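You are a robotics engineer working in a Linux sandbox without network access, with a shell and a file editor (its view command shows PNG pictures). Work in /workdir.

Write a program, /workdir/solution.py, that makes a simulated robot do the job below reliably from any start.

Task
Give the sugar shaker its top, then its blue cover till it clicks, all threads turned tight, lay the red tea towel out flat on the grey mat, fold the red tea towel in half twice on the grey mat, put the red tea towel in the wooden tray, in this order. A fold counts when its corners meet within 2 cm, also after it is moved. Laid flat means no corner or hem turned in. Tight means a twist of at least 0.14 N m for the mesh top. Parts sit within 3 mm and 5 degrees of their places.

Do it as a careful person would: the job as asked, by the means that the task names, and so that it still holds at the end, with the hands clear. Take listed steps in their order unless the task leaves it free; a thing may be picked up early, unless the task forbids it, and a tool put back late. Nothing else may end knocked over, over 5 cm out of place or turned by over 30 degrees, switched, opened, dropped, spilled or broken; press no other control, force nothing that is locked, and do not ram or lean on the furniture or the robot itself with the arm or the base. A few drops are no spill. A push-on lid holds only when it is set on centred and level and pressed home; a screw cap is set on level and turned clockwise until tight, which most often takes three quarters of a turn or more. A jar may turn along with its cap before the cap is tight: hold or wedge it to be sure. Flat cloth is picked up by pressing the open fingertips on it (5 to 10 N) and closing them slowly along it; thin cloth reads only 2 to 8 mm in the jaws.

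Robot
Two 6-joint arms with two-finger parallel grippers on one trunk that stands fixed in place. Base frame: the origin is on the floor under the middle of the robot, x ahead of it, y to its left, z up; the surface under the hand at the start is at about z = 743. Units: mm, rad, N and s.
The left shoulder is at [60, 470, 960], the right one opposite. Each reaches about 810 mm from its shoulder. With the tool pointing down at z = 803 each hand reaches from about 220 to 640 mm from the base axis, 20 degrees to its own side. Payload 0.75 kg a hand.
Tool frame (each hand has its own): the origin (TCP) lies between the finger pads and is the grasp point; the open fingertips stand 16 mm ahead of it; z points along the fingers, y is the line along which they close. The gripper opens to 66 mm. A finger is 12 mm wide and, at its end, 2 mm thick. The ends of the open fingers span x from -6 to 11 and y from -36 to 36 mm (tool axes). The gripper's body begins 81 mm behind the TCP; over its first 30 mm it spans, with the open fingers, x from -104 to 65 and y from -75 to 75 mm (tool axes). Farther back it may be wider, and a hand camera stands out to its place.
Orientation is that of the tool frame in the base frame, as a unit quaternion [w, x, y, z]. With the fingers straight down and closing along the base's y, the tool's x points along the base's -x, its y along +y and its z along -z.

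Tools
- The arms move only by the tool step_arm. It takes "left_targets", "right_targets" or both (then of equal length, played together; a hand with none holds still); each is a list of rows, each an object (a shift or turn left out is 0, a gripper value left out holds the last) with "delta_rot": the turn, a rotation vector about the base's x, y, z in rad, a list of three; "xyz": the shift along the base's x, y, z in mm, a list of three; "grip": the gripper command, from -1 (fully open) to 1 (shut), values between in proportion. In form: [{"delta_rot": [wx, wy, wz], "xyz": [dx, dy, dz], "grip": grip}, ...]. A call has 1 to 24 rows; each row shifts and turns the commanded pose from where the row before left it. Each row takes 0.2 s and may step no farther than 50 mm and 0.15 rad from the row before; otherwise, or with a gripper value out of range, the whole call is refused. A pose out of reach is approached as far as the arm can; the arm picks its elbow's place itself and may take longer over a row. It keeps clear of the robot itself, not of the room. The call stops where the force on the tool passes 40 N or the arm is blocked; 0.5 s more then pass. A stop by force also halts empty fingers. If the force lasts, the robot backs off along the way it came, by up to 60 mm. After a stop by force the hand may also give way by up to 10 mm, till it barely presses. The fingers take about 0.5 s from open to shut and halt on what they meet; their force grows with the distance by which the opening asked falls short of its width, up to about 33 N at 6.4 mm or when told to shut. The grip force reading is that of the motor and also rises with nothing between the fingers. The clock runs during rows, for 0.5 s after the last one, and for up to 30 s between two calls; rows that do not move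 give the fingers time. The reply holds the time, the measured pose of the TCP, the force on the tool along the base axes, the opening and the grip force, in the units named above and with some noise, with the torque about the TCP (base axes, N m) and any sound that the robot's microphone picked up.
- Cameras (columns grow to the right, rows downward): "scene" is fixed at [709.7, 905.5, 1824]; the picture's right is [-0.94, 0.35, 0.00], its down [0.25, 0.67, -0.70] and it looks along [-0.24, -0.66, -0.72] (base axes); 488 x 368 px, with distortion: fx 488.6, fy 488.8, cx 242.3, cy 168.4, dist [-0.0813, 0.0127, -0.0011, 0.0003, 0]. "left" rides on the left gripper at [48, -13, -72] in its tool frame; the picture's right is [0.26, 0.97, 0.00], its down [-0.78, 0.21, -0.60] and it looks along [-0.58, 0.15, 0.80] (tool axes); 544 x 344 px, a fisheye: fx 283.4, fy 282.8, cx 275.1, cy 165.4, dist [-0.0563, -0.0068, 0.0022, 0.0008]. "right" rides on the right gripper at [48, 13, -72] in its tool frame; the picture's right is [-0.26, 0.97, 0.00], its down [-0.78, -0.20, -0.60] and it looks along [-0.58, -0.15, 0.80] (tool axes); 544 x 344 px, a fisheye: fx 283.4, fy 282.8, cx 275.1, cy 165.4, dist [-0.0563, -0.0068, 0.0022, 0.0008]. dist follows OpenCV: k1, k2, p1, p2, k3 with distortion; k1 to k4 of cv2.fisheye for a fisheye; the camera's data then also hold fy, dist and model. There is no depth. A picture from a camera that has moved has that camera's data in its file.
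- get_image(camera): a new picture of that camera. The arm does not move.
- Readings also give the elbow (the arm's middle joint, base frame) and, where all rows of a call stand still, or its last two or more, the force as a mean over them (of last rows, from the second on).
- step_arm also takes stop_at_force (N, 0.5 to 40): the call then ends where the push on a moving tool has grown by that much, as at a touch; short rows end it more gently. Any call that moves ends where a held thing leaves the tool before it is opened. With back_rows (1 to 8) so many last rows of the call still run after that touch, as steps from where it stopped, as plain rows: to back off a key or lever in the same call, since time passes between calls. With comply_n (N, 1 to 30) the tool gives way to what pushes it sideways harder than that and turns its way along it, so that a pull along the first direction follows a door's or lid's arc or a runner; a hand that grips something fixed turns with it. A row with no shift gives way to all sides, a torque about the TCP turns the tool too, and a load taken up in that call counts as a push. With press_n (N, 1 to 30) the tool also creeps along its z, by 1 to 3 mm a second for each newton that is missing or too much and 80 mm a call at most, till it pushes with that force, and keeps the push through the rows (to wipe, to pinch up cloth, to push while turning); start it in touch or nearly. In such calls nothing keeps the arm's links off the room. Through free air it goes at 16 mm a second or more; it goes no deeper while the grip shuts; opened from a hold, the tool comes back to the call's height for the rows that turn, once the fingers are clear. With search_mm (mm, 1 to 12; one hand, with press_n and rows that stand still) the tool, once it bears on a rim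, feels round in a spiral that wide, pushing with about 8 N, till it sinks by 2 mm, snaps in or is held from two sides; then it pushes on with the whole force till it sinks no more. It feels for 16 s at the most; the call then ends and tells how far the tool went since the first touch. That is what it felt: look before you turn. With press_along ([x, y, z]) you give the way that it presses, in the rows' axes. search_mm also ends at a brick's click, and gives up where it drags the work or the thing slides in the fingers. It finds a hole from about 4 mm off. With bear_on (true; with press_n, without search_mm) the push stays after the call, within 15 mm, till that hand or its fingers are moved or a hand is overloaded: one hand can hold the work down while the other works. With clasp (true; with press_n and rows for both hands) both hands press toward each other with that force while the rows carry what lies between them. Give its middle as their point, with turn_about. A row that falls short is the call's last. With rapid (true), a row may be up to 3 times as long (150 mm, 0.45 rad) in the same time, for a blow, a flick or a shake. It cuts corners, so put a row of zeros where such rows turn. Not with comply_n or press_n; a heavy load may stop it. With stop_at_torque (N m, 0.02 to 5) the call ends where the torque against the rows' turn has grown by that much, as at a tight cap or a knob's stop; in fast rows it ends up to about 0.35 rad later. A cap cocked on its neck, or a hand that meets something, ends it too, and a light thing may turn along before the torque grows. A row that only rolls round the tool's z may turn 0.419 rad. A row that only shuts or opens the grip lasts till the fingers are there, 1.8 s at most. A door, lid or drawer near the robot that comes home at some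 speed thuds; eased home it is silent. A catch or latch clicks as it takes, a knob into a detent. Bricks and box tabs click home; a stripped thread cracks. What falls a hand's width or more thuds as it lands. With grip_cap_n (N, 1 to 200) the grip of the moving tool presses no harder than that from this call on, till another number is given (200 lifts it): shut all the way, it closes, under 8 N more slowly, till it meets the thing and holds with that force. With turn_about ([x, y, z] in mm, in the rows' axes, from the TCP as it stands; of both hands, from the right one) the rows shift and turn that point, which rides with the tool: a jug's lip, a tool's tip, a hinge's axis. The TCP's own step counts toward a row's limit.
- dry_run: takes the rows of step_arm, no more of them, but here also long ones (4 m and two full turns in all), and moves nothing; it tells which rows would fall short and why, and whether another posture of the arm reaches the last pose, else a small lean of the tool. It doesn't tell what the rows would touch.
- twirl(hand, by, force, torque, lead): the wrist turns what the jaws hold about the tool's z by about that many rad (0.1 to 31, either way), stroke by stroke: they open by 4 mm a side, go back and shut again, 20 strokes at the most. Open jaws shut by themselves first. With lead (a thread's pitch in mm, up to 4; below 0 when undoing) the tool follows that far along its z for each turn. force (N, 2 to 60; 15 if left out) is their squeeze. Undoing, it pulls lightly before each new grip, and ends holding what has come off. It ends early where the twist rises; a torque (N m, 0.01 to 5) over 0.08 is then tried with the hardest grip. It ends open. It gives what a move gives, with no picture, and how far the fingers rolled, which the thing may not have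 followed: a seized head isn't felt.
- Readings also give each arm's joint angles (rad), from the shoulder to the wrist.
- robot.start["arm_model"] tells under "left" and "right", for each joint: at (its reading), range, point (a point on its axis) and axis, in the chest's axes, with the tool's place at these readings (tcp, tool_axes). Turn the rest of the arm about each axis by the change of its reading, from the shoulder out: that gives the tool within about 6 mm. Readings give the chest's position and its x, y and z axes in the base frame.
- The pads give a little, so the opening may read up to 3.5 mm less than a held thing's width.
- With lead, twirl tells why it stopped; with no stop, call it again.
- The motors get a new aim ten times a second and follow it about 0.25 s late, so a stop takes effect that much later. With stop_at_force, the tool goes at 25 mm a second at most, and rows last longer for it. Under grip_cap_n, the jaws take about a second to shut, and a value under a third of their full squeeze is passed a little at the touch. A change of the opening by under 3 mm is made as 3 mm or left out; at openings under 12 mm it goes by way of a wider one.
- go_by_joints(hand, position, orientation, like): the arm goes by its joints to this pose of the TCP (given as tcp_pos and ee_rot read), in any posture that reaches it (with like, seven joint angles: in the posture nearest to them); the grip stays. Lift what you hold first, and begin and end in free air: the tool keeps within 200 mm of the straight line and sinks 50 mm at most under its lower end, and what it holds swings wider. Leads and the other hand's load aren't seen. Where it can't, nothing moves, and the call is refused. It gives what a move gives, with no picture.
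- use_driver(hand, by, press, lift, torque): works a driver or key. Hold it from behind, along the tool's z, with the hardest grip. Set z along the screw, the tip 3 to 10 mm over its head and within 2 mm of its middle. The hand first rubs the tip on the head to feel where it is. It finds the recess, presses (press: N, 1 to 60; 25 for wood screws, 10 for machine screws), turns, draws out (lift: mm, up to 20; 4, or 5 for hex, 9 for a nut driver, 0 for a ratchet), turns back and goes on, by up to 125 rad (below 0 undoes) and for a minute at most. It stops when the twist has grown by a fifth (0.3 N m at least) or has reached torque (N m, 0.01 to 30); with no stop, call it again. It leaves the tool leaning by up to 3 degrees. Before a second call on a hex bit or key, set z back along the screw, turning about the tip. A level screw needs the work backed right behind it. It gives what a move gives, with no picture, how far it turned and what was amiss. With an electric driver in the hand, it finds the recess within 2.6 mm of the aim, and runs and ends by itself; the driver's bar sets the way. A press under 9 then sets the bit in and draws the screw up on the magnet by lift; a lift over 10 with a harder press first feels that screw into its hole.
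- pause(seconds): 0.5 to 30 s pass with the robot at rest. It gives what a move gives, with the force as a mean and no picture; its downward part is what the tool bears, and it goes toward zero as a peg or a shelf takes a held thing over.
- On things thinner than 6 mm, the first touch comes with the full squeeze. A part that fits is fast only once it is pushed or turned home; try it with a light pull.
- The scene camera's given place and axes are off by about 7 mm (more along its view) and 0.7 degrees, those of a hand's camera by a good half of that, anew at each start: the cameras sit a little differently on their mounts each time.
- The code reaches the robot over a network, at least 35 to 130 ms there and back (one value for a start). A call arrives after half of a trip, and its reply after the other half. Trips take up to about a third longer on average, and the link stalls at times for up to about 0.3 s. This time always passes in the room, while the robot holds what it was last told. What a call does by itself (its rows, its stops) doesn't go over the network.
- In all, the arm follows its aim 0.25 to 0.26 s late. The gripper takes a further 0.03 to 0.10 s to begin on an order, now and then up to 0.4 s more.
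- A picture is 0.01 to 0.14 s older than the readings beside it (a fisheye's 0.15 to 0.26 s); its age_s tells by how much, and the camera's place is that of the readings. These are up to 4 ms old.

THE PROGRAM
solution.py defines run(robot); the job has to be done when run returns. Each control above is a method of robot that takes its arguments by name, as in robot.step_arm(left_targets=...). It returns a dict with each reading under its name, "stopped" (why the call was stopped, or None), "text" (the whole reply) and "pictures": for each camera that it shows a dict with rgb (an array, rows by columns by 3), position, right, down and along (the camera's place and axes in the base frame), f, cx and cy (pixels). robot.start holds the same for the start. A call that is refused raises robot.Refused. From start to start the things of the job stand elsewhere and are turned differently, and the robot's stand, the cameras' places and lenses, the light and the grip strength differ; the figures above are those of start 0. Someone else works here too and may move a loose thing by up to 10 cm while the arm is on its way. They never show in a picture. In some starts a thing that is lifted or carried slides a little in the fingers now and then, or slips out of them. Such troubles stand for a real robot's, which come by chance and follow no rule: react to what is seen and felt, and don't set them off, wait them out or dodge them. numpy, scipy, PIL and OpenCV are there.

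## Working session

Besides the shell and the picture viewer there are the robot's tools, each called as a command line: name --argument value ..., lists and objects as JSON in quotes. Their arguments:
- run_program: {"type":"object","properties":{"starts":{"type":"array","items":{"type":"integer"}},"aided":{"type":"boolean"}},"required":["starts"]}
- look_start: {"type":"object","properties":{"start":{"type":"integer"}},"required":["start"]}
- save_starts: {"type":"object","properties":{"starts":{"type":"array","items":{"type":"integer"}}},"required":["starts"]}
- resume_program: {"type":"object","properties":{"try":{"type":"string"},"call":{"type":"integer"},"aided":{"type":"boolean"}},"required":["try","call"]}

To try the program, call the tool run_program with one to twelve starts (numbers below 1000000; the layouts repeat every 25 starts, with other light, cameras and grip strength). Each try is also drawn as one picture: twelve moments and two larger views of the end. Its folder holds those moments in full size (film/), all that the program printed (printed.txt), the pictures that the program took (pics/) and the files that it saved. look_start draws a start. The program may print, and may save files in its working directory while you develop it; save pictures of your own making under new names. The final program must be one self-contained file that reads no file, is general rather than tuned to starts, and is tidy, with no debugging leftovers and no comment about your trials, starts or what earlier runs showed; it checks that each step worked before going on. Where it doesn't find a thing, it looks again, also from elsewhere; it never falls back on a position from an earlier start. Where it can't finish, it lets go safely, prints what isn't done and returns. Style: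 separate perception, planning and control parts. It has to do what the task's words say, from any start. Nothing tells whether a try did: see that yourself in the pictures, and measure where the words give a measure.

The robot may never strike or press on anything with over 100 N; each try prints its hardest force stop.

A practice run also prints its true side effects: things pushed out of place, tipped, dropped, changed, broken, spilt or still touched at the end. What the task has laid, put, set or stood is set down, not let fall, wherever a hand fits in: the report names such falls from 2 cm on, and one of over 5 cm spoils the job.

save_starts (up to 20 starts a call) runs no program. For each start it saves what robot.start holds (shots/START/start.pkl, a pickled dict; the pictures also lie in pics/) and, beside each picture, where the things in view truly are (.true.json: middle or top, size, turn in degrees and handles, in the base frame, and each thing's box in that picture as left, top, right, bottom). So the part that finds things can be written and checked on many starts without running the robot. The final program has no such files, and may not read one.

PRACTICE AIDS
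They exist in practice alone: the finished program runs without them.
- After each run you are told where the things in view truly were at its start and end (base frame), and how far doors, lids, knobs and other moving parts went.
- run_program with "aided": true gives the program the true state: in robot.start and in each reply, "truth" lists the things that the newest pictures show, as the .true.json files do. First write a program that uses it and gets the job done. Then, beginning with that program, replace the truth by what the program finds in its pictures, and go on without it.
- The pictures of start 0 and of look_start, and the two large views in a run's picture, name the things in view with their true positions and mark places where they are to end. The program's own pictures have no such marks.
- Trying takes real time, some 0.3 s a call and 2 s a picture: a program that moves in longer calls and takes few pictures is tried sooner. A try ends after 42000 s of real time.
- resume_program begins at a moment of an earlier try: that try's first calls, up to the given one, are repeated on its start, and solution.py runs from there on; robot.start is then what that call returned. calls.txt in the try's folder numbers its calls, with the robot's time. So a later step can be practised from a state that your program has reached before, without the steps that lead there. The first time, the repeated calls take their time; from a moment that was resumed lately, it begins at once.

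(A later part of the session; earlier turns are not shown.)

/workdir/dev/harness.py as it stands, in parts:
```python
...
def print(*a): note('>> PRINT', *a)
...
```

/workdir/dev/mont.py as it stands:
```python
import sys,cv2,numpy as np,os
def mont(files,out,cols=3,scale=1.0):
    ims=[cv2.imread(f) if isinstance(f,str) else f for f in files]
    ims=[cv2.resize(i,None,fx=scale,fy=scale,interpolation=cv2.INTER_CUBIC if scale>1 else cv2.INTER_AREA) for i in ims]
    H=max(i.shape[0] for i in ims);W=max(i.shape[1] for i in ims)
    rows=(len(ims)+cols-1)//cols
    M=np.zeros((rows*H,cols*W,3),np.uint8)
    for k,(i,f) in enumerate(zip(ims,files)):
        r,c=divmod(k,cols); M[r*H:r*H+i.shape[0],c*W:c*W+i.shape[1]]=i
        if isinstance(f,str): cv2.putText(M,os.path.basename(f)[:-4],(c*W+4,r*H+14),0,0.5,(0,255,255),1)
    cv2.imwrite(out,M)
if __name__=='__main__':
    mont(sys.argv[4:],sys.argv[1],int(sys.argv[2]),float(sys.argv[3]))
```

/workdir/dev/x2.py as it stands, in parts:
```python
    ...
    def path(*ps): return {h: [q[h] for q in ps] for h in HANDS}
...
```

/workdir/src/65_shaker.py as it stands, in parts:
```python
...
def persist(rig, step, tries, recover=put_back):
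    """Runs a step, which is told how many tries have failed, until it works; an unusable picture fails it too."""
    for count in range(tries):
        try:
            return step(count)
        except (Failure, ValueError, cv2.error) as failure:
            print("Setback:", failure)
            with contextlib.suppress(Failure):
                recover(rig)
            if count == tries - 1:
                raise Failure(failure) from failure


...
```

```bash
cd /workdir; cat src/00_head.py src/50_control.py src/60_setup.py
```

```text
"""Assemble the sugar shaker, then spread, fold and put away the red tea towel."""
import collections
import contextlib
import copy
import itertools
import re

import cv2
import numpy as np
from scipy.optimize import least_squares
from scipy.spatial.transform import Rotation

HANDS = ("left", "right")
SIDE = {"left": 1.0, "right": -1.0}
LEFT, UP = np.eye(3)[1:]

# Sizes of the things and heights of the surfaces, in mm.
TABLE_Z = 740.0
MAT_Z = 743.0
MAT_SIZE = np.array([350.0, 480.0])
TABLE_AREA = (220.0, 860.0, -720.0, 700.0)
TOWEL_SIZE = np.array([280.0, 410.0])
PLAID_PERIOD = 39.0
TRAY_SIZE = np.array([280.0, 220.0])
TRAY_FLOOR_Z = 745.0
TRAY_RIM_Z = 765.0

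# The hand, in the tool's frame: the point between the fingertips, one finger from its inner face outward,
# and balls (centre and radius) that enclose the whole.
TIP = np.array([3.0, 0.0, 15.0])
FINGER_HULL = np.array([[-3, -1, 15], [10, -1, 15], [10, 3, 15], [-3, 3, 15], [-10, -1, -60], [22, -1, -55],
                        [24, 14, -25], [28, 26, -45], [30, 29, -70], [-10, -1, -80]], float)
HAND_BALLS = np.array([[0, 25, -5, 28], [0, -25, -5, 28], [0, 35, -45, 38], [0, -35, -45, 38], [0, 45, -95, 48],
                       [0, -45, -95, 48], [-75, 0, -105, 52], [50, 0, -85, 42], [0, 0, -150, 60]], float)


class Failure(Exception):
    """A step could not be finished."""


# ======================================================================================
# Geometry
# ======================================================================================

def turn(vector):
    return cv2.Rodrigues(np.asarray(vector, float))[0]


def turn_vector(matrix):
    return Rotation.from_matrix(matrix).as_rotvec()


def unit(vector):
    vector = np.asarray(vector, float)
    return vector / np.maximum(np.linalg.norm(vector, axis=-1, keepdims=True), 1e-9)


def length(vector):
    return np.linalg.norm(vector, axis=-1)


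def heading(vector):
    return float(np.arctan2(vector[1], vector[0]))


def level_direction(angle):
    return np.array([np.cos(angle), np.sin(angle), 0.0])


def wrap(angle):
    return (angle + np.pi) % (2 * np.pi) - np.pi


def at_height(point, z):
    return np.array([point[0], point[1], z], float)


def frame(position, axes=np.eye(3)):
    pose = np.eye(4)
    pose[:3, :3] = axes
    pose[:3, 3] = position
    return pose


def inverse(pose):
    return frame(-pose[:3, :3].T @ pose[:3, 3], pose[:3, :3].T)


def carry(pose, points):
    return np.asarray(points, float) @ pose[:3, :3].T + pose[:3, 3]


def shifted(pose, shift):
    return frame(pose[:3, 3] + shift, pose[:3, :3])


def blend(start, end, share):
    axes = turn(share * turn_vector(end[:3, :3] @ start[:3, :3].T)) @ start[:3, :3]
    return frame(start[:3, 3] + share * (end[:3, 3] - start[:3, 3]), axes)


def pose_gap(start, end):
    """Distance and angle between two poses."""
    return length(end[:3, 3] - start[:3, 3]), length(turn_vector(end[:3, :3] @ start[:3, :3].T))


def tool_pose(position, azimuth, lean=0.0, roll=0.0):
    """The fingers point down, lean toward the azimuth and close across it."""
    axes = turn(azimuth * UP) @ turn([0, -lean, 0]) @ np.diag([-1.0, 1.0, -1.0]) @ turn(roll * UP)
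    return frame(position, axes)


def tip_pose(tip, axes):
    """The pose with these axes that puts the fingertips at a point."""
    return frame(np.asarray(tip, float) - axes[:3, :3] @ TIP, axes[:3, :3])


def other(hand):
    return HANDS[1 - HANDS.index(hand)]


class Chain:
    """Kinematics of one arm."""

    JOINTS = [0, 1, 3, 4, 5, 6]
    STRAIGHTEST_ELBOW = 0.45

    def __init__(self, model, chest):
        self.home = np.array(model["at"])[self.JOINTS]
        self.points = np.array(model["point"])[self.JOINTS] + chest
        self.axes = unit(np.array(model["axis"])[self.JOINTS])
        self.limits = np.array(model["range"])[self.JOINTS].T
        self.limits[0, 2] = self.STRAIGHTEST_ELBOW
        tool_axes = Rotation.from_matrix(np.array(model["tool_axes"]).T).as_matrix()
        self.tool = frame(np.array(model["tcp"]) + chest, tool_axes)
        self.shoulder = self.points[1]

    def links(self, joints):
        """The tool's pose and, for each joint, its axis and a point on it."""
        pose, axes, points = np.eye(4), [], []
        for axis, point, angle in zip(self.axes, self.points, joints - self.home):
            axes.append(pose[:3, :3] @ axis)
            points.append(carry(pose, point))
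            rotation = turn(axis * angle)
            pose = pose @ frame(point - rotation @ point, rotation)
        return pose @ self.tool, np.array(axes), np.array(points)

    def pose(self, joints):
        return self.links(joints)[0]

    def solve(self, goal, joints):
        """Joint angles near the given ones that reach the goal, and the miss in mm."""
        for _ in range(40):
            pose, axes, points = self.links(joints)
            error = np.r_[goal[:3, 3] - pose[:3, 3], 200 * turn_vector(goal[:3, :3] @ pose[:3, :3].T)]
            if length(error) < 0.05:
                break
            jacobian = np.hstack([np.cross(axes, pose[:3, 3] - points), 200 * axes])
            step = np.linalg.solve(jacobian @ jacobian.T + 25 * np.eye(6), jacobian @ error)
            joints = np.clip(joints + step * min(1.0, 0.4 / np.abs(step).max()), *self.limits)
        return joints, length(error)


# ======================================================================================
# Control
# ======================================================================================

OPEN, SHUT = -1.0, 1.0
FULL_OPENING = 66.0
ROW_TIME = 0.2
PRESS_LEAD = 10.0
DOWN = [0.0, 0.0, -1.0]


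def grip_for(opening):
    return float(np.clip(1 - 2 * opening / FULL_OPENING, OPEN, SHUT))


def read_pose(reply, hand):
    w, x, y, z = reply[hand + "_ee_rot"]
    return frame(reply[hand + "_tcp_pos"], Rotation.from_quat([x, y, z, w]).as_matrix())


class Arm:
    """One arm: its true pose, and commands that make up for its joints' friction and sag."""

    def __init__(self, hand, calibration):
        self.hand, self.calibration, self.chain = hand, calibration, calibration.chains[hand]
        self.lead = np.zeros(6)
        self.joints = None
        self.hold = None

    def read(self, reply):
        self.joints = np.array(reply[self.hand + "_joint angles"])[Chain.JOINTS]
        self.reading = read_pose(reply, self.hand)
        self.opening = reply[self.hand + "_grip_width"]
        self.squeeze = reply[self.hand + "_grasp_force"]
        self.moment = np.array(reply[self.hand + "_moment"])

    @property
    def pose(self):
        return self.calibration.correction(self.hand, self.joints) @ self.reading

    @property
    def position(self):
        return self.pose[:3, 3]

    @property
    def tip(self):
        return carry(self.pose, TIP)

    def balls(self):
        """Centres and radii of balls that together enclose the arm."""
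        joints = self.chain.links(self.joints + self.calibration.offsets[self.hand])[2]
        links = np.vstack([np.linspace(joints[1], joints[2], 7), np.linspace(joints[2], joints[4], 7)])
        return (np.vstack([links, carry(self.pose, HAND_BALLS[:, :3])]),
                np.r_[np.full(7, 65.0), np.full(7, 50.0), HAND_BALLS[:, 3]])

    def bearing(self, point):
        """The direction from this arm's shoulder to a point."""
        return heading(np.asarray(point)[:2] - self.chain.shoulder[:2])

    def distance(self, point):
        return length(np.asarray(point)[:2] - self.chain.shoulder[:2])

    def joints_for(self, goal):
        """Joint angles for a pose in the usual posture, and the miss in mm."""
        waist = self.chain.home[0] + self.chain.axes[0, 2] * wrap(self.bearing(goal[:3, 3])
                                                                  - self.bearing(self.chain.points[4]))
        return self.chain.solve(goal, np.array([waist, 0.4, 1.5, 0.0, 1.1, 0.0]))

    def reaches(self, goal):
        joints, miss = self.joints_for(goal)
        return miss < 0.5 and joints[1] < 1.14 and joints[2] > 0.6 and abs(joints[5]) < 2.9

    def sweep(self, goal):
        """Poses on the way to a goal along which all joints turn evenly, so that the wrist does not flip over."""
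        way = np.linspace(self.joints, self.joints_for(goal)[0], 9)
        return [self.chain.pose(joints) for joints in way[1:-1]] + [goal]

    def confirm(self, goal):
        """Fails if the tool has ended far from a pose, or from the last of a list."""
        distance, angle = pose_gap(self.pose, goal[-1] if isinstance(goal, list) else goal)
        if distance > 35 or angle > 0.5:
            raise Failure(f"the {self.hand} arm did not get where it was sent")

    def leaned(self, tip, axes):
        """The pose with the fingertips at a point, leaned outward from these axes as far as the reach asks."""
        hinge = np.cross(level_direction(self.bearing(tip)), UP)
        for lean in np.arange(0.0, 1.7, 0.05):
            pose = tip_pose(tip, turn(hinge * lean) @ axes[:3, :3])
            if self.reaches(pose):
                return pose
        raise Failure(f"a place is out of the {self.hand} arm's reach")

    def friction_and_sag(self, joints):
        radius = self.distance(self.chain.links(joints)[2][4])
        return (np.array([0.0025, 0.008 + 2.3e-5 * radius, 0.007, 0.0015, 0.003, 0.002]),
                np.array([0.0, 0.004 - 3.7e-5 * radius, -0.005, 0.0, 0.0, 0.0]))

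    def rebase(self, push):
        """Notes that the robot has set its commanded pose this far beyond the measured one."""
        command = self.chain.solve(shifted(self.chain.pose(self.joints), push), self.joints)[0]
        self.lead = command - self.joints - self.friction_and_sag(self.joints)[1]

    def rows(self, poses):
        """The shifts and turns, one for each pose, that take the tool through these true poses."""
        offsets = self.calibration.offsets[self.hand]
        joints, lead = self.joints, self.lead
        aim = self.chain.pose(joints + lead + self.friction_and_sag(joints)[1])
        steps = []
        for pose in poses:
            wanted = self.chain.solve(pose, joints + offsets)[0] - offsets
            friction, sag = self.friction_and_sag(wanted)
            lead = np.clip(lead + (wanted - joints) * np.maximum(friction / 0.002, 1.0), -friction, friction)
            command = self.chain.pose(wanted + lead + sag)
            steps.append(np.r_[command[:3, 3] - aim[:3, 3], turn_vector(command[:3, :3] @ aim[:3, :3].T)])
            joints, aim = wanted, command
        self.plan = (self.joints, joints, lead)
        return np.array(steps)

    def review(self):
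        """Updates the joints' lead after the planned rows have run."""
        before, wanted, lead = self.plan
        friction = self.friction_and_sag(wanted)[0]
        moved = self.joints - before
        sliding = (np.abs(moved) > 0.004) & (moved * lead > 0)
        self.lead = np.where(sliding, np.sign(lead) * friction,
                             np.clip(lead + wanted - self.joints, -friction, friction))


class Rig:
    """Both arms and the cameras, in true base coordinates."""

    def __init__(self, robot):
        self.robot, start = robot, robot.start
        chest = np.array(start["chest position"])
        chains = {hand: Chain(start["arm_model"][hand], chest) for hand in HANDS}
        seats = {hand: inverse(read_pose(start, hand)) @ Camera(start["pictures"][hand]).pose for hand in HANDS}
        self.calibration = Calibration(chains, seats)
        self.arms = {hand: Arm(hand, self.calibration) for hand in HANDS}
        self.steady = True
        self.clicked = False
        self.note(start)

    def call(self, control, **arguments):
        try:
            return getattr(self.robot, control)(**arguments)
        except self.robot.Refused as refusal:
            raise Failure(f"the robot refused a call: {refusal}") from refusal

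    def note(self, reply):
        self.clicked |= any(line.startswith("heard") and ("snap" in line or "click" in line)
                            for line in reply.get("text", "").splitlines())
        for arm in self.arms.values():
            arm.read(reply)
        return reply

    def pause(self, seconds=0.5):
        self.steady = True
        return self.note(self.call("pause", seconds=seconds))

    def shot(self, name):
        """An uncorrected picture with the joint angles that go with it."""
        if not self.steady:
            self.pause()
        camera = Camera(self.call("get_image", camera=name)["pictures"][name])
        if name == "scene":
            return name, camera, None
        camera.mask_fingers(camera.pose @ inverse(self.calibration.seat(name)), self.arms[name].opening)
        return name, camera, self.arms[name].joints

    def look(self, name, hide_arms=True):
        camera = self.calibration.corrected(*self.shot(name))
        for hand in HANDS:
            if hide_arms and hand != name:
                camera.mask_balls(*self.arms[hand].balls())
        return camera

    def send(self, rows, **options):
        """Plays rows (lists of dicts by hand) in as many calls as needed; ends at a stop."""
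        count = len(next(iter(rows.values())))
        self.steady = False
        for first in range(0, count, 24):
            targets = {hand + "_targets": part[first:first + 24] for hand, part in rows.items()}
            reply = self.note(self.call("step_arm", **targets, **options))
            if reply["stopped"]:
                break
        for arm in (self.arms[hand] for hand in rows):
            if reply["stopped"]:
                arm.rebase(np.zeros(3))
            elif "press_n" in options:
                arm.rebase(PRESS_LEAD * unit(options.get("press_along", arm.reading[:3, 2])))
        return reply

    def move(self, goals, speed=200.0, grip=None, rest=0, **options):
        """Moves hands in straight lines to a pose each, or through equally long lists of poses."""
        routes = {hand: [self.arms[hand].pose] + (goal if isinstance(goal, list) else [goal])
                  for hand, goal in goals.items()}
        poses = {hand: [] for hand in routes}
        for leg in range(1, len(next(iter(routes.values())))):
            gaps = np.array([pose_gap(route[leg - 1], route[leg]) for route in routes.values()]).max(0)
            count = max(1, int(np.ceil(max(gaps[0] / (speed * ROW_TIME), gaps[1] / min(0.13, speed / 600)) - 0.1)))
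            for hand, route in routes.items():
                poses[hand] += [blend(route[leg - 1], route[leg], (k + 1) / count) for k in range(count)]
        steps = {hand: self.arms[hand].rows(part) for hand, part in poses.items()}
        sizes = np.max([np.maximum(length(part[:, :3]) / 49.0, length(part[:, 3:]) / 0.147)
                        for part in steps.values()], axis=0)
        rows = {hand: [] for hand in steps}
        for hand, part in steps.items():
            for step, pieces in zip(part, np.maximum(np.ceil(sizes), 1).astype(int)):
                row = {"xyz": (step[:3] / pieces).tolist(), "delta_rot": (step[3:] / pieces).tolist()}
                rows[hand] += [row] * pieces
            rows[hand] += [{"xyz": [0.0, 0.0, 0.0]}] * rest
            if grip is not None:
                rows[hand] = [dict(row, grip=grip) for row in rows[hand]]
        reply = self.send(rows, **options)
        for hand in routes:
            if not reply["stopped"] and "press_n" not in options:
                self.arms[hand].review()
        self.steady = rest >= 2 and not reply["stopped"]
        return reply

    def settle(self, goals, tolerance=1.5, speed=200.0, grip=None):
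        """Moves hands to poses and corrects what is left of the way; gives the largest miss in mm."""
        for attempt in range(4):
            self.move(goals, speed=speed if attempt == 0 else 50.0, grip=grip, rest=2)
            gaps = {hand: pose_gap(self.arms[hand].pose, goal[-1] if isinstance(goal, list) else goal)
                    for hand, goal in goals.items()}
            misses = {hand: max(gap[0], 100 * gap[1]) for hand, gap in gaps.items()}
            goals = {hand: goal[-1] if isinstance(goal, list) else goal
                     for hand, goal in goals.items() if misses[hand] > tolerance}
            if not goals:
                break
        return max(misses.values())

    def roll(self, hand, angle, step=0.4, **options):
        """Turns a tool about its own axis; positive is clockwise as the hand sees it."""
        count = max(1, int(np.ceil(abs(angle) / step)))
        row = {"delta_rot": (self.arms[hand].reading[:3, 2] * angle / count).tolist()}
        return self.send({hand: [row] * count}, **options)

    def untangle(self, hand, pose):
        """Takes an arm in free air to a pose by its joints, which restores the usual posture."""
        arm = self.arms[hand]
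        x, y, z, w = Rotation.from_matrix(pose[:3, :3]).as_quat()
        like = np.insert(arm.joints_for(pose)[0], 2, 0.0)
        self.note(self.call("go_by_joints", hand=hand, position=pose[:3, 3].tolist(), orientation=[w, x, y, z],
                            like=like.tolist()))
        self.steady = False
        arm.rebase(np.zeros(3))

    def hold_still(self, hands, grips, **options):
        """Rows without a shift, one for each grip value (None keeps the grip)."""
        rows = [{"xyz": [0.0, 0.0, 0.0]} if grip is None else {"grip": grip} for grip in grips]
        return self.send({hand: rows for hand in hands}, **options)

# ======================================================================================
# Planning: getting ready
# ======================================================================================

TRAVEL_Z = 960.0


def rest_pose(hand):
    return tool_pose([340.0, SIDE[hand] * 600.0, 1020.0], SIDE[hand] * 0.3)


def viewing_pose(rig, hand, eye, target, azimuth):
    """The tool pose that puts its camera at the eye, aimed at the target, with the fingers toward the azimuth."""
    along = unit(np.asarray(target, float) - eye)
    right = unit(np.cross(level_direction(azimuth), along))
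    camera = frame(eye, np.array([right, np.cross(along, right), along]).T)
    return camera @ inverse(rig.calibration.seats[hand])


def facing(hand, tip, lean, inward=np.pi / 2):
    """A pose in which the hand points from its own side toward the other hand's."""
    return tip_pose(tip, tool_pose(np.zeros(3), -SIDE[hand] * inward, lean))


def nearest_hand(rig, point):
    return min(HANDS, key=lambda hand: rig.arms[hand].distance(point))


def overlooking(rig, hand, target, height, swing=0.0, ahead=0.3):
    """A pose for a picture of a place on the table; the camera aims past it by a share of its height."""
    arm = rig.arms[hand]
    azimuth = arm.bearing(target) + swing
    target = at_height(target, MAT_Z)
    for setback in (0.35, 0.6, 0.9, 1.3):
        eye = target + height * (UP - setback * level_direction(azimuth))
        pose = viewing_pose(rig, hand, eye, target + ahead * height * level_direction(azimuth), azimuth)
        if arm.reaches(pose):
            break
    return pose


def look_down(rig, targets, height, swing=0.0, ahead=0.3):
    """Pictures from above of one place for each hand; an arm whose wrist has flipped over is put right first."""
    retire(rig, [hand for hand in targets if abs(rig.arms[hand].joints[3]) > 2.3])
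    rig.move({hand: overlooking(rig, hand, target, height, swing, ahead) for hand, target in targets.items()},
             grip=OPEN, rest=3)
    return [rig.look(hand) for hand in targets]


def look_twice(rig, hand, target, height):
    """Two pictures of one place that make up for what the fingers hide."""
    return [look_down(rig, {hand: target}, height, swing, ahead)[0] for swing, ahead in ((-0.4, 0.1), (0.4, 0.4))]


def rise(rig, hands, z=TRAVEL_Z - 40):
    """Lifts hands to a height, drawing them back where the reach asks, and unwinds their wrists."""
    lifts = {}
    for hand in hands:
        arm = rig.arms[hand]
        lift = shifted(arm.pose, UP * max(z - arm.position[2], 0))
        while arm.chain.solve(lift, arm.joints)[1] > 0.5 and arm.distance(lift[:3, 3]) > 500:
            lift = shifted(lift, -15 * level_direction(arm.bearing(lift[:3, 3])))
        lifts[hand] = lift
    if any(pose_gap(lifts[hand], rig.arms[hand].pose)[0] > 5 for hand in hands):
        rig.move(lifts, speed=200.0)
    for hand in hands:
        if abs(rig.arms[hand].joints[5]) > 1.6 and abs(rig.arms[hand].joints[3]) < 0.8:
            rig.roll(hand, -rig.arms[hand].joints[5])


def retire(rig, hands):
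    """Lifts hands and takes them out to their sides, in the usual posture."""
    hands = [hand for hand in hands if pose_gap(rig.arms[hand].pose, rest_pose(hand))[0] > 25]
    if hands:
        rise(rig, hands)
        rig.move({hand: rest_pose(hand) for hand in hands}, speed=240.0)
    for hand in hands:
        if abs(rig.arms[hand].joints[3]) > 1.5 or pose_gap(rig.arms[hand].pose, rest_pose(hand))[1] > 0.3:
            rig.untangle(hand, rest_pose(hand))


def calibrate(rig):
    """Finds the mat and calibrates the arms and cameras on it."""
    calibration = rig.calibration
    retire(rig, HANDS)
    shots = [rig.shot("scene")]
    calibration.mat = find_mat([shots[0][1]])
    if calibration.mat is None:
        rig.move({hand: tool_pose([330.0, SIDE[hand] * 260.0, 1080.0], -SIDE[hand] * 1.1) for hand in HANDS}, rest=2)
        calibration.mat = find_mat([rig.shot(hand)[1] for hand in HANDS])
    if calibration.mat is None:
        raise Failure("the grey mat was not found")
    centre = at_height(calibration.mat, MAT_Z)
    stations = [(0, 330, 330, 0.0), (-170, 290, 250, 0.5), (-220, 170, 330, 0.0), (-150, 170, 210, -0.5),
                (-70, 210, 320, -0.6), (-40, 240, 200, 0.0), (20, 300, 250, 0.4)]
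    for x, y, z, twist in stations:
        goals = {}
        for hand in HANDS:
            eye = centre + [x, SIDE[hand] * (y + 20), z]
            target = centre + [0.2 * x, 0.2 * SIDE[hand] * y, 0]
            goals[hand] = viewing_pose(rig, hand, eye, target, heading(target - eye) + SIDE[hand] * twist)
        rig.move(goals, speed=240.0, rest=3)
        shots += [rig.shot(hand) for hand in HANDS]
    agreeing = np.array(calibration.fit(shots))
    if min(np.median(agreeing[1::2]), np.median(agreeing[2::2])) < 20:
        raise Failure("the hand cameras could not be calibrated on the mat")
```

```bash
cd /workdir/runs; for d in 142_*; do echo "== $d $(tail -1 $d/calls.txt | cut -c1-60)"; cat $d/printed.txt | sed 's/Setback: //' | tr '\n' '|' | cut -c1-1500; echo; done; nproc; ls 142_* -d | head -2; ls $(ls -d 142_* | head -1)
```

```text
== 142_start1026 1107 1829.5 s step_arm
the folded towel bulges as over a corner that is turned in|the folded towel does not lie square|the folded towel's corners do not meet|

== 142_start1027 1027 1699.1 s step_arm
the shaker can is not where it was|the folded towel's corners do not meet|the folded towel's corners do not meet|the folded towel bulges as over a corner that is turned in|

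== 142_start1028 1970 3521.8 s step_arm
the mesh top is not where it was|the towel did not open|the folded towel bulges as over a corner that is turned in|the towel did not open|the folded towel bulges as over a corner that is turned in|the folded towel's corners do not meet|the folded towel's corners do not meet|the folded towel bulges as over a corner that is turned in|the towel did not open|the hanging towel's lowest corner was not seen|the towel did not open|the folded towel's corners do not meet|

== 142_start1029 552 876.9 s step_arm
the mesh top slipped out of the fingers|

== 142_start1030 2915 5097.6 s step_arm
the shaker can is not where it was|the folded towel's corners do not meet|the towel did not open|the towel slipped out of the fingers|the towel did not open|the towel did not come to lie flat|the folded towel's corners do not meet|the folded towel's corners do not meet|the hanging towel's lowest corner was not seen|the hanging towel's lowest corner was not seen|the towel did not open|the fingers did not get the corner of the folded towel|the hanging towel's lowest corner was missed|the towel did not come to lie flat|the folded towel bulges as over a corner that is turned in|

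== 142_start1031 222 346.8 s get_image
the shaker can is not where it was|the shaker can slipped out of the fingers|the shaker can slipped out of the fingers|the shaker can was not found|the shaker can was not found|Stopped: the shaker can was not found|Not done: give the sugar shaker its top and its cover|Not done: lay out and fold the red tea towel and put it in the tray|

== 142_start1032 602 1007.9 s step_arm
the folded towel's corners do not meet|

== 142_start1033 391 608.1 s step_arm

== 142_start1034 589 958.4 s step_arm
the mesh top slid in the fingers|the folded towel's corners do not meet|

== 142_start1035 376 587.6 s step_arm

== 142_start1036 3807 6565.0 s step_arm
the folded towel bulges as over a corner that is turned in|the towel did not open|the folded towel bulges as over a corner that is turned in|the hanging towel's lowest corner was not seen|the folded towel does not lie square|the folded towel's corners do not meet|the folded towel's corners do not meet|the right arm did not get where it was sent|the towel did not open|the towel did not open|the towel did not open|the folded towel bulges as over a corner that is turned in|the towel did not open|the folded towel does not lie within the tray|the towel did not open|the towel did not come to lie flat|the first fold did not come out square|the folded towel's corners do not meet|the towel did not come to lie flat|the folded towel's corners do not meet|Stopped: the folded towel's corners do not meet|Not done: lay out and fold the red tea towel and put it in the tray|

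== 142_start1037 2330 3572.1 s get_image
the blue cover did not click|the blue cover was not found|the blue cover was not found|the blue cover was not found|the blue cover was not found|the blue cover was not found|the blue cover was not found|the blue cover was not found|the blue cover was not found|the blue cover was not found|the blue cover was not found|the blue cover was not found|the blue cover was not found|the blue cover was not found|the blue cover was not found|the blue cover was not found|the blue cover was not found|the blue cover was not found|the blue cover was not found|the blue cover was not found|the blue cover was not found|the blue cover was not found|the blue cover was not found|the blue cover was not found|the blue cover was not found|the blue cover was not found|the blue cover was not found|the blue cover was not found|the blue cover was not found|the blue cover was not found|the blue cover was not found|the blue cover was not found|the blue cover was not found|the blue cover was not found|the blue cover was not found|the blue cover was not found|the blue cover was not found|the blue cover was not found|the blue cover was not found|the blue cover was not found|the blue cover was not found|the blue cover was not found|the blue cover was not found|Stopped: the blue cover was not found|Not done: give the sugar shaker its top and its cover|Not done: lay out and fold the red tea towel and put it in the tray|

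2
142_start1026
142_start1027
calls.txt
film
film.png
pics
printed.txt
solution.py
```

```bash
cd /workdir; cat src/30_part_vision.py; cat dev/build.sh; cat dev/s7.py dev/s8.py 2>/dev/null; cat dev/vp.py
```

```text
# ======================================================================================
# Perception: the shaker's parts
# ======================================================================================

# A rim of a round part has a radius, a height, a weight in a fit, and a slope by which it stands out from what rises
# above it, which decides how much of its far side shows. A stretch of wall has a radius, two heights and a weight.
# The level is that of the part's foot over the table; blueness and brightness are ranges for its upper face.
Part = collections.namedtuple("Part", "name height level grip_depth blueness brightness rims walls")
CAN = Part("shaker can", 82.0, 0.0, 26.0, (-0.2, 0.2), (-0.45, 9.0),
           [(22.8, 82.0, 3.0, 99.0), (24.0, 72.0, 1.5, 0.1), (27.0, 69.3, 1.5, 0.0), (27.0, 0.5, 0.7, -0.2)],
           [(24.0, 73.0, 80.0, 4.0), (27.0, 56.0, 67.0, 3.0), (27.0, 40.0, 55.0, 3.0), (27.0, 15.0, 38.0, 3.0)])
TOP = Part("mesh top", 21.0, 0.0, 18.5, (-0.22, 0.22), (-1.6, -0.15),
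           [(23.2, 21.0, 2.0, 99.0), (28.0, 0.0, 1.5, 0.0), (28.0, 12.5, 1.0, 0.5), (24.4, 20.0, 1.0, 1.2),
            (24.4, 13.0, 1.0, 0.0)], [(28.0, 1.0, 11.5, 2.0), (24.4, 14.0, 19.5, 1.0)])
COVER = Part("blue cover", 13.0, 0.0, 10.5, (0.22, 9.0), (-9.0, 9.0),
             [(27.5, 12.5, 2.0, 99.0), (28.0, 0.0, 1.5, 0.0)], [(28.0, 1.0, 11.5, 2.0)])
TOP_ON_CAN = TOP._replace(level=72.5, grip_depth=21.0)
COVER_ON_TOP = COVER._replace(level=85.0, grip_depth=22.0)
OVERTURNED = {TOP.name: TOP._replace(rims=[(28.0, 21.0, 2.0, 99.0), (25.0, 21.0, 1.0, 99.0), (28.0, 8.5, 1.0, 0.0)],
                                     walls=[(28.0, 9.5, 20.0, 2.0)]),
              COVER.name: COVER._replace(rims=[(28.0, 13.0, 2.0, 99.0), (28.0, 0.5, 1.5, 0.0)])}
COVER_MOUTH = COVER._replace(blueness=(0.0, 9.0), rims=[(24.5, 13.0, 2.0, 99.0)], walls=[(28.0, 1.0, 11.5, 0.0)])
SIDE_ON_FIT = 0.33
GOOD_FIT = 0.43
CLEAR_FIT = 0.49

# The covered shaker as it shows from the side, about the middle of its cover.
COVER_SIDE = COVER._replace(rims=[(27.5, 6.0, 2.0, 99.0), (27.5, 6.0, 1.0, 0.0), (28.0, -6.5, 2.0, 0.0)],
                            walls=[(28.0, -5.5, 5.0, 2.0)])
BODY_SIDE = CAN._replace(rims=[(28.0, -19.0, 1.0, 0.0), (27.0, -91.0, 1.0, -99.0), (27.0, -91.0, 1.0, 0.0)],
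                         walls=[(27.0, low, low + 15, 2.0) for low in (-88.0, -72.0, -56.0, -40.0)])


class PartView:
    """How well the outline of a part, put at trial places, agrees with the edges in one picture."""

    ARCS = 16

    def __init__(self, camera, part):
        self.camera, self.part = camera, part
        logs = np.log(camera.rgb + 20.0)
        logs -= np.median(logs[logs.min(2) >= np.percentile(logs.min(2), 90)], axis=0)
        self.blueness, self.brightness = cv2.GaussianBlur(logs[..., 2] - logs[..., 0], (0, 0), 0.5), logs.mean(2)
        self.shade = self.blueness if part.blueness[0] > 0 else self.brightness
        self.slopes = {}

    def slope(self, blur):
        blur = round(blur, 1)
        if blur not in self.slopes:
            self.slopes[blur] = blur * np.dstack(np.gradient(cv2.GaussianBlur(self.shade, (0, 0), blur))[::-1])
        return self.slopes[blur]

    def rim_arcs(self, feet, density):
        """For each foot, short arcs of the rims as seen from it, and the weights of those that face the camera."""
        rims = np.repeat(np.array(self.part.rims), self.ARCS, 0)[:, :, None]
        angles = np.tile(np.linspace(0, 2 * np.pi, self.ARCS * density, endpoint=False), len(self.part.rims))
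        outward = np.stack([np.cos(angles), np.sin(angles), 0 * angles], 1).reshape(-1, density, 3)
        arcs = rims[:, 0, None] * outward + rims[:, 1, None] * UP
        sight = (self.camera.position - feet)[:, None] - arcs.mean(1)
        shows = np.sum(sight * outward.mean(1), -1) > -rims[:, 3, 0] * sight[..., 2] + 8.0
        return np.broadcast_to(arcs, (len(feet),) + arcs.shape), shows * rims[:, 2, 0]

    def wall_lines(self, feet, density):
        """The same for the walls' outlines."""
        walls = np.repeat(np.array(self.part.walls), 2, 0)
        sight = (self.camera.position - feet)[:, None, :2]
        share = walls[:, 0] / length(sight)
        sides = np.resize([1, -1], len(walls))
        angles = np.arctan2(sight[..., 1], sight[..., 0]) + np.arccos(np.minimum(share, 1)) * sides
        lines = (walls[:, :1] * np.stack([np.cos(angles), np.sin(angles), 0 * angles], -1))[:, :, None]
        steepness = (self.camera.position - feet)[:, 2:] - walls[:, 2]
        return (lines + np.linspace(walls[:, 1], walls[:, 2], density).T[..., None] * UP,
                (share < 0.8) * walls[:, 3] / np.hypot(1, steepness / length(sight)))

    def agreement(self, places, blur_mm, density):
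        """Edge strength and weight of the outline in view, for rows of x, y, z and, optionally, two tilts."""
        camera, feet = self.camera, places[:, :3]
        pieces = zip(self.rim_arcs(feet, density), self.wall_lines(feet, density))
        model, weight = (np.concatenate(pair, 1) for pair in pieces)
        if places.shape[1] > 3:
            model = model + np.cross(np.pad(places[:, 3:], ((0, 0), (0, 1)))[:, None, None], model)
        pixels = camera.project(feet[:, None, None] + model)
        weight = weight * camera.sees(pixels).all(-1)
        along = unit(np.gradient(pixels, axis=2))
        distance = np.median(length(camera.position - feet - self.part.height * UP))
        slope = sample(self.slope(max(0.8, blur_mm * camera.focal[0] / distance)), pixels)
        edge = np.abs(np.mean(slope[..., 0] * along[..., 1] - slope[..., 1] * along[..., 0], -1))
        strength = (edge / (length(slope).mean(-1) + 0.003)) ** 4 * np.minimum(edge / 0.1, 1.0) ** 0.25
        return np.sum(strength * weight, 1), weight.sum(1)

    def face(self, feet):
        """For each foot: whether the part's upper face is in view, has its hue, and has its usual brightness."""
        spots = np.array([[0, 0, 0], [13, 0, 0], [-13, 0, 0], [0, 13, 0], [0, -13, 0]]) + self.part.height * UP
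        pixels = self.camera.project(feet[:, None] + spots)
        tests = [self.camera.sees(pixels).sum(1) >= 4]
        for image, (low, high) in ((self.blueness, self.part.blueness), (self.brightness, self.part.brightness)):
            value = np.median(sample(image, pixels), axis=1)
            tests.append(tests[-1] & (value > low) & (value < high))
        return np.array(tests)


def part_scores(views, places, blur_mm, density):
    strength, weight = np.sum([view.agreement(places, blur_mm, density) for view in views], axis=0)
    return strength / np.maximum(weight, 1.2 * PartView.ARCS * views[0].part.rims[0][2])


def spot_part(cameras, part, area):
    """The likeliest places of the part's foot in an area, the best first."""
    views, grid = [PartView(camera, part) for camera in cameras], Grid(area, 3.0)
    places = np.dstack([grid.xy, np.full(grid.xy.shape[:2], TABLE_Z + 1 + part.level)]).reshape(-1, 3)
    _, likely, usual = np.any([view.face(places) for view in views], axis=0)
    scores = np.zeros(len(places), np.float32)
    for batch in np.array_split(np.flatnonzero(likely), 1 + likely.sum() // 4000) if likely.any() else []:
        scores[batch] = part_scores(views, places[batch], 1.5, 2)
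    scores = (scores + 0.06 * usual).reshape(grid.xy.shape[:2])
    peaks = np.flatnonzero((scores == cv2.dilate(scores, disc(6))) & (scores > 0))
    return places[peaks[np.argsort(-scores.flat[peaks])]]


def fit_part(cameras, part, guess, spread):
    """The part's frame near a guess at its foot, and its score; the spread is of x, y, z and, if given, two tilts."""
    views = [PartView(camera, part) for camera in cameras]
    spread = np.array(spread, float)
    guess = place = np.r_[guess, np.zeros(len(spread) - 3)]
    steps = np.array([1.0, 1.0, 1.0, 0.03, 0.03])[:len(spread)]
    reaches = [np.arange(-int(2.5 * size / step), int(2.5 * size / step) + 1) * step
               for size, step in zip(spread, (1.5, 1.5, 3.0, 1.0, 1.0))]
    moves = np.array(list(itertools.product(*reaches)))
    near = np.array(list(itertools.product((0, -1, 1), repeat=len(spread)))) * steps
    for moves, blur in [(moves, 1.0)] + [(near * size, max(0.7 * size, 0.3)) for size in np.repeat([1.0, 0.5, 0.2], 4)]:
        places = place + moves
        scores = part_scores(views, places, blur, 5)
        place = places[np.argmax(scores - 0.005 * np.sum(((places - guess) / spread) ** 2, 1))]
    score = part_scores(views, place[None], 0.6, 5)[0]
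    return frame(place[:3], turn(np.pad(place[3:], (0, 6 - len(place))))), score


def perforation(camera, centre):
    """How far the strongest fine ripple on a level face stands out from the grain."""
    points = centre + np.mgrid[-16:16:0.5, -16:16:0.5, :1].T[0]
    shade = np.log(sample(camera.rgb, camera.project(points)).mean(2) + 20)
    window = np.outer(np.hanning(64), np.hanning(64))
    spectrum = np.abs(np.fft.fft2((shade - cv2.GaussianBlur(shade, (0, 0), 2)) * window))
    frequency = np.hypot(*np.meshgrid(*[np.fft.fftfreq(64, 0.5)] * 2))
    band = spectrum[np.abs(frequency - 0.45) < 0.15]
    return band.max() / (np.median(band) + 0.05)


def lies_overturned(camera, part, foot):
    """Whether a loose top or cover shows its hollow side in a picture from close by."""
    if part is TOP:
        return perforation(camera, foot + TOP.height * UP) < 15
    foot = fit_part([camera], part, foot, (4, 4, 1.5))[0][:3, 3]
    return fit_part([camera], COVER_MOUTH, foot, (0.3, 0.3, 0.3))[1] > 0.58


def match_parts(cameras, parts, target, shadowed=None):
    """The part that shows best near a target, its foot and whether all pictures show it, or None; beside a shadowed
    place it has to show clearly."""
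    area, matches = np.repeat(target[:2], 2) + [-170, 170, -200, 200], []
    for part in parts:
        views = [PartView(camera, part) for camera in cameras]
        for place in spot_part(cameras, part, area)[:4]:
            pose, score = fit_part(cameras, part, place, (3, 3, 2))
            in_view, hue, usual = np.mean([view.face(pose[None, :3, 3])[:, 0] for view in views], axis=0)
            doubtful = shadowed is not None and length(pose[:3, 3] - shadowed) < 100
            if hue > 0 and score + 0.08 * (usual - 0.4) > (CLEAR_FIT if doubtful else GOOD_FIT):
                matches.append((score + 0.1 * (in_view + usual), part, pose[:3, 3], in_view == 1))
    return max(matches, key=lambda match: match[0])[1:] if matches else None


def spot_fallen_shaker(cameras):
    """The middle of the cover of the shaker that lies on its side, and the heading from its foot to there; or None."""
    grid, z = Grid(TABLE_AREA, 3.0), TABLE_Z + 29
    blue = np.zeros(grid.xy.shape[:2], np.float32)
    for camera in cameras:
        colours, valid = grid.view(camera, z + 12)
        blue += valid & (colours[..., 2] > 1.8 * colours[..., 0] + 20)
    blue, fits = cv2.GaussianBlur(blue, (0, 0), 6), []
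    for angle in np.radians(np.arange(0, 360, 8)) if blue.max() > 0.1 else []:
        lying = frame(at_height(grid.xy.reshape(-1, 2)[blue.argmax()], z), turn(angle * UP) @ turn(np.pi / 2 * LEFT))
        local = [camera.placed(inverse(lying) @ camera.pose) for camera in cameras]
        cover, score = fit_part(local, COVER_SIDE, np.zeros(3), (0.5, 4, 5))
        score += fit_part(local, BODY_SIDE, cover[:3, 3], (0.5, 1.5, 1))[1]
        fits.append((score / 2, carry(lying, cover[:3, 3]), angle))
    best = max(fits, key=lambda fit: fit[0], default=[0.0])
    return best[1:] if best[0] > GOOD_FIT else None
#!/bin/bash
cd /workdir
if [ -z "$1" ]; then cat src/*.py > solution.py; else cat src/[0-8]*.py dev/harness.py $(for n in "$@"; do echo dev/$n.py; done) > solution.py; fi
python3 - <<'P'
import re
s=open('/workdir/solution.py').read()
open('/workdir/solution.py','w').write(re.sub(r'\n+(?=# ====+\n# )','\n\n\n',s))
P
python3 dev/names.py && date
LIMIT = 900
for _n in ('move_part', 'turn_over', 'screw_on_top', 'click_on_cover', 'assemble_shaker'): hook(_n)
hook('fit_part', lambda r, cams, part, guess, *a: f"{part.name} {part.level} score {r[1]:.2f} at {r[0][:3, 3]} guess {guess}")
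def experiment(robot):
    rig = Rig(robot); calibrate(rig); save_cal(rig)
    assemble_shaker(rig); retire(rig, HANDS)
LIMIT = 1500
for _n in ('move_part', 'turn_over', 'screw_on_top', 'click_on_cover', 'assemble_shaker'): hook(_n)
hook('lower_till_borne', lambda r, *a: f"sank {r:.1f}")
hook('fit_part', lambda r, cams, part, guess, *a: f"{part.name} {part.level} score {r[1]:.2f} at {r[0][:3, 3]} guess {guess}")
FIRST = [True]
_click = click_on_cover
def click_on_cover(rig, base, foot, hints):
    if not FIRST[0]: return _click(rig, base, foot, hints)
    cover = fetch_part(rig, [COVER], [staging_place(rig, 'left')], hints)[1]
    set_on(rig, 'left', COVER, cover, TOP, foot); release_part(rig, 'left', COVER)
_gp = grasp_pose
def grasp_pose(part, foot, axes):
    return _gp(COVER if FIRST[0] and part is COVER_ON_TOP else part, foot, axes)
_sd = set_down
def set_down(rig, hand, part, *a):
    if part is COVER_ON_TOP: FIRST[0] = False
    return _sd(rig, hand, part, *a)
def experiment(robot):
    rig = Rig(robot); calibrate(rig); save_cal(rig)
    assemble_shaker(rig); retire(rig, HANDS)
import sys,glob,cv2,os,re
from mont import mont
ims=[]
for a in sys.argv[3:]:
    run,lo,hi=a.split(':')
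    fs=sorted([(int(os.path.basename(f).split('_')[0]),f) for f in glob.glob(f'/workdir/runs/{run}/pics/*.png')])
    for n,f in fs:
        if int(lo)<=n<=int(hi):
            im=cv2.imread(f); t=os.path.basename(f)[:-4]
            cv2.putText(im,t,(4,18),0,0.7,(0,0,0),3); cv2.putText(im,t,(4,18),0,0.7,(0,255,255),1); ims.append(im)
mont(ims,'/workdir/view/a.png',int(sys.argv[1]),float(sys.argv[2]))
```

```bash
cd /workdir/dev; ls ../runs/142_start1036/pics/*.png | xargs -n1 basename | sort -n | awk -F_ '$1>=400 && $1<=475' | tr '\n' ' '; python3 vp.py 4 0.8 142_start1036:440:473
```

```text
402_left.png 404_left.png 415_right.png 417_right.png 419_right.png 421_right.png 423_right.png 426_right.png 428_right.png 436_scene.png 440_right.png 442_right.png 461_left.png 462_right.png 464_left.png 465_right.png 473_scene.png 475_right.png 
```

View /workdir/view/a.png

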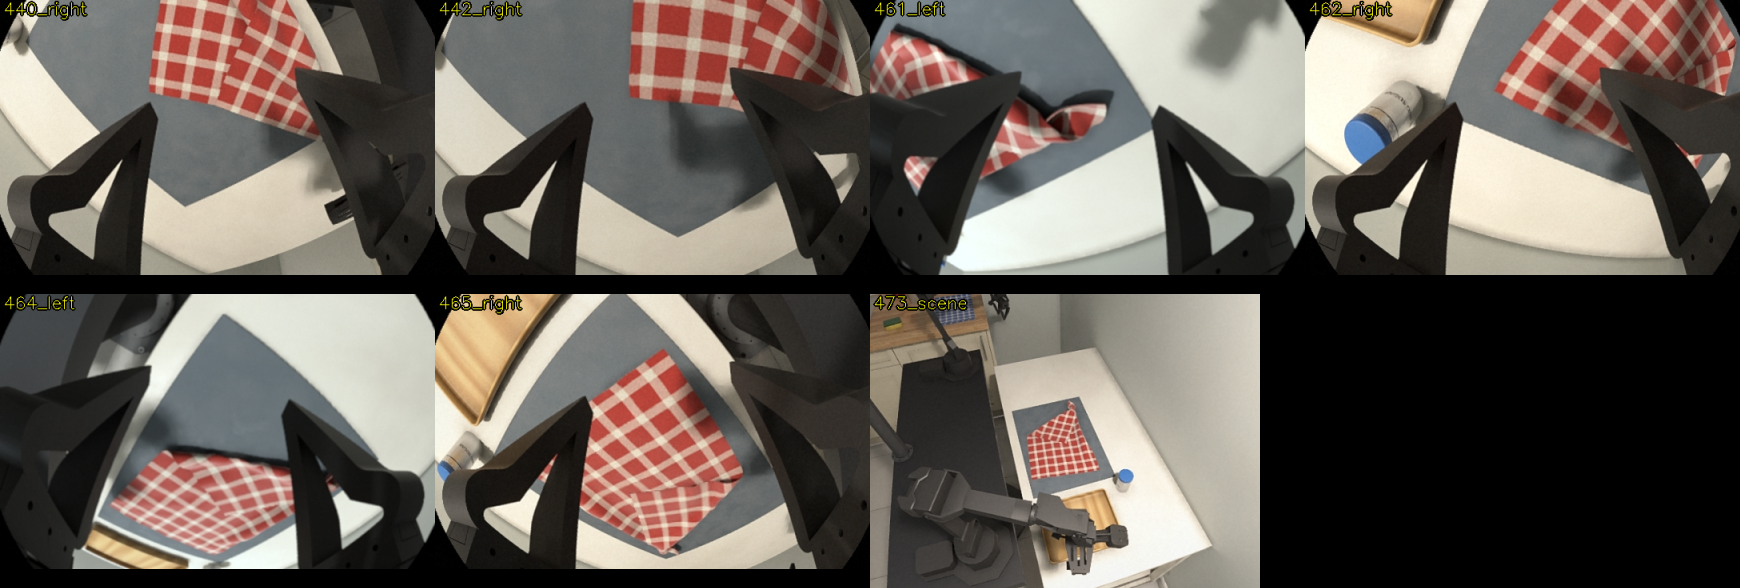

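```bash
cd /workdir/dev; cat > vlast.py <<'E'
import sys,glob,cv2,os
from mont import mont
ims=[]
for run in sys.argv[3:]:
    fs=sorted([(int(os.path.basename(f).split('_')[0]),f) for f in glob.glob(f'/workdir/runs/{run}/pics/*.png')])
    names=[os.path.basename(f)[:-4] for n,f in fs]
    for i,(n,f) in enumerate(fs):
        # the close look follows two right-hand looks two calls apart
        if i>3 and fs[i-1][0]==n-2 and fs[i-2][0]==n-4 and 'right' in names[i-1] and 'right' in names[i-2] and fs[i-3][0]<n-5 and (i+1==len(fs) or 'scene' in names[i+1]):
            im=cv2.imread(f); t=run[-4:]+' '+names[i]
            cv2.putText(im,t,(4,18),0,0.7,(0,0,0),3); cv2.putText(im,t,(4,18),0,0.7,(0,255,255),1); ims.append(im); print(t, names[i+1:i+3])
mont(ims,'/workdir/view/a.png',int(sys.argv[1]),float(sys.argv[2]))
E
python3 vlast.py 5 0.7 142_start1028 142_start1030 142_start1036; cat ../runs/142_start1036/pics/461_left.json | head -c 900
```

```text
1028 618_left ['626_scene', '628_right']
1028 868_left ['876_scene', '878_right']
1028 1021_left ['1026_scene', '1028_right']
1028 1052_right ['1058_scene', '1060_right']
1028 1195_left ['1199_scene', '1201_right']
1028 1226_right ['1232_scene', '1234_right']
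1028 1407_left ['1415_scene', '1417_right']
1028 1810_left ['1814_scene', '1816_right']
1028 1840_right ['1846_scene', '1848_right']
1028 2005_left ['2009_scene', '2011_right']
1028 2035_right []
1030 486_left ['494_scene', '496_right']
1030 1542_left ['1550_scene', '1552_right']
1030 1758_left ['1762_scene', '1764_right']
1030 1789_right ['1795_scene', '1797_right']
1030 2218_left ['2223_scene', '2225_right']
1030 2753_left ['2761_scene', '2763_left']
1030 2952_left ['2956_scene', '2958_right']
1030 2983_right []
1036 370_left ['379_scene', '381_right']
1036 637_left ['645_scene', '647_right']
1036 870_left ['874_scene', '876_right']
1036 900_right ['906_scene', '908_left']
1036 1081_left ['1089_scene', '1091_right']
1036 1213_left ['1217_scene', '1219_right']
1036 1245_right ['1251_scene', '1253_left']
1036 1741_left ['1749_scene', '1751_right']
1036 2018_left ['2022_scene', '2024_right']
1036 2052_right ['2058_scene', '2060_left']
1036 3143_left ['3151_scene', '3153_right']
1036 3836_left ['3840_scene', '3842_right']
1036 3869_right []
{"position": [476.3, 199.0, 949.5], "right": [0.523, 0.8498, -0.0656], "down": [0.7488, -0.4212, 0.5118], "along": [0.4073, -0.3169, -0.8566], "f": 283.4, "cx": 275.1, "cy": 165.4, "fy": 282.8, "dist": [-0.0563, -0.0068, 0.0022, 0.0008], "model": "fisheye", "age_s": 0.19}
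```

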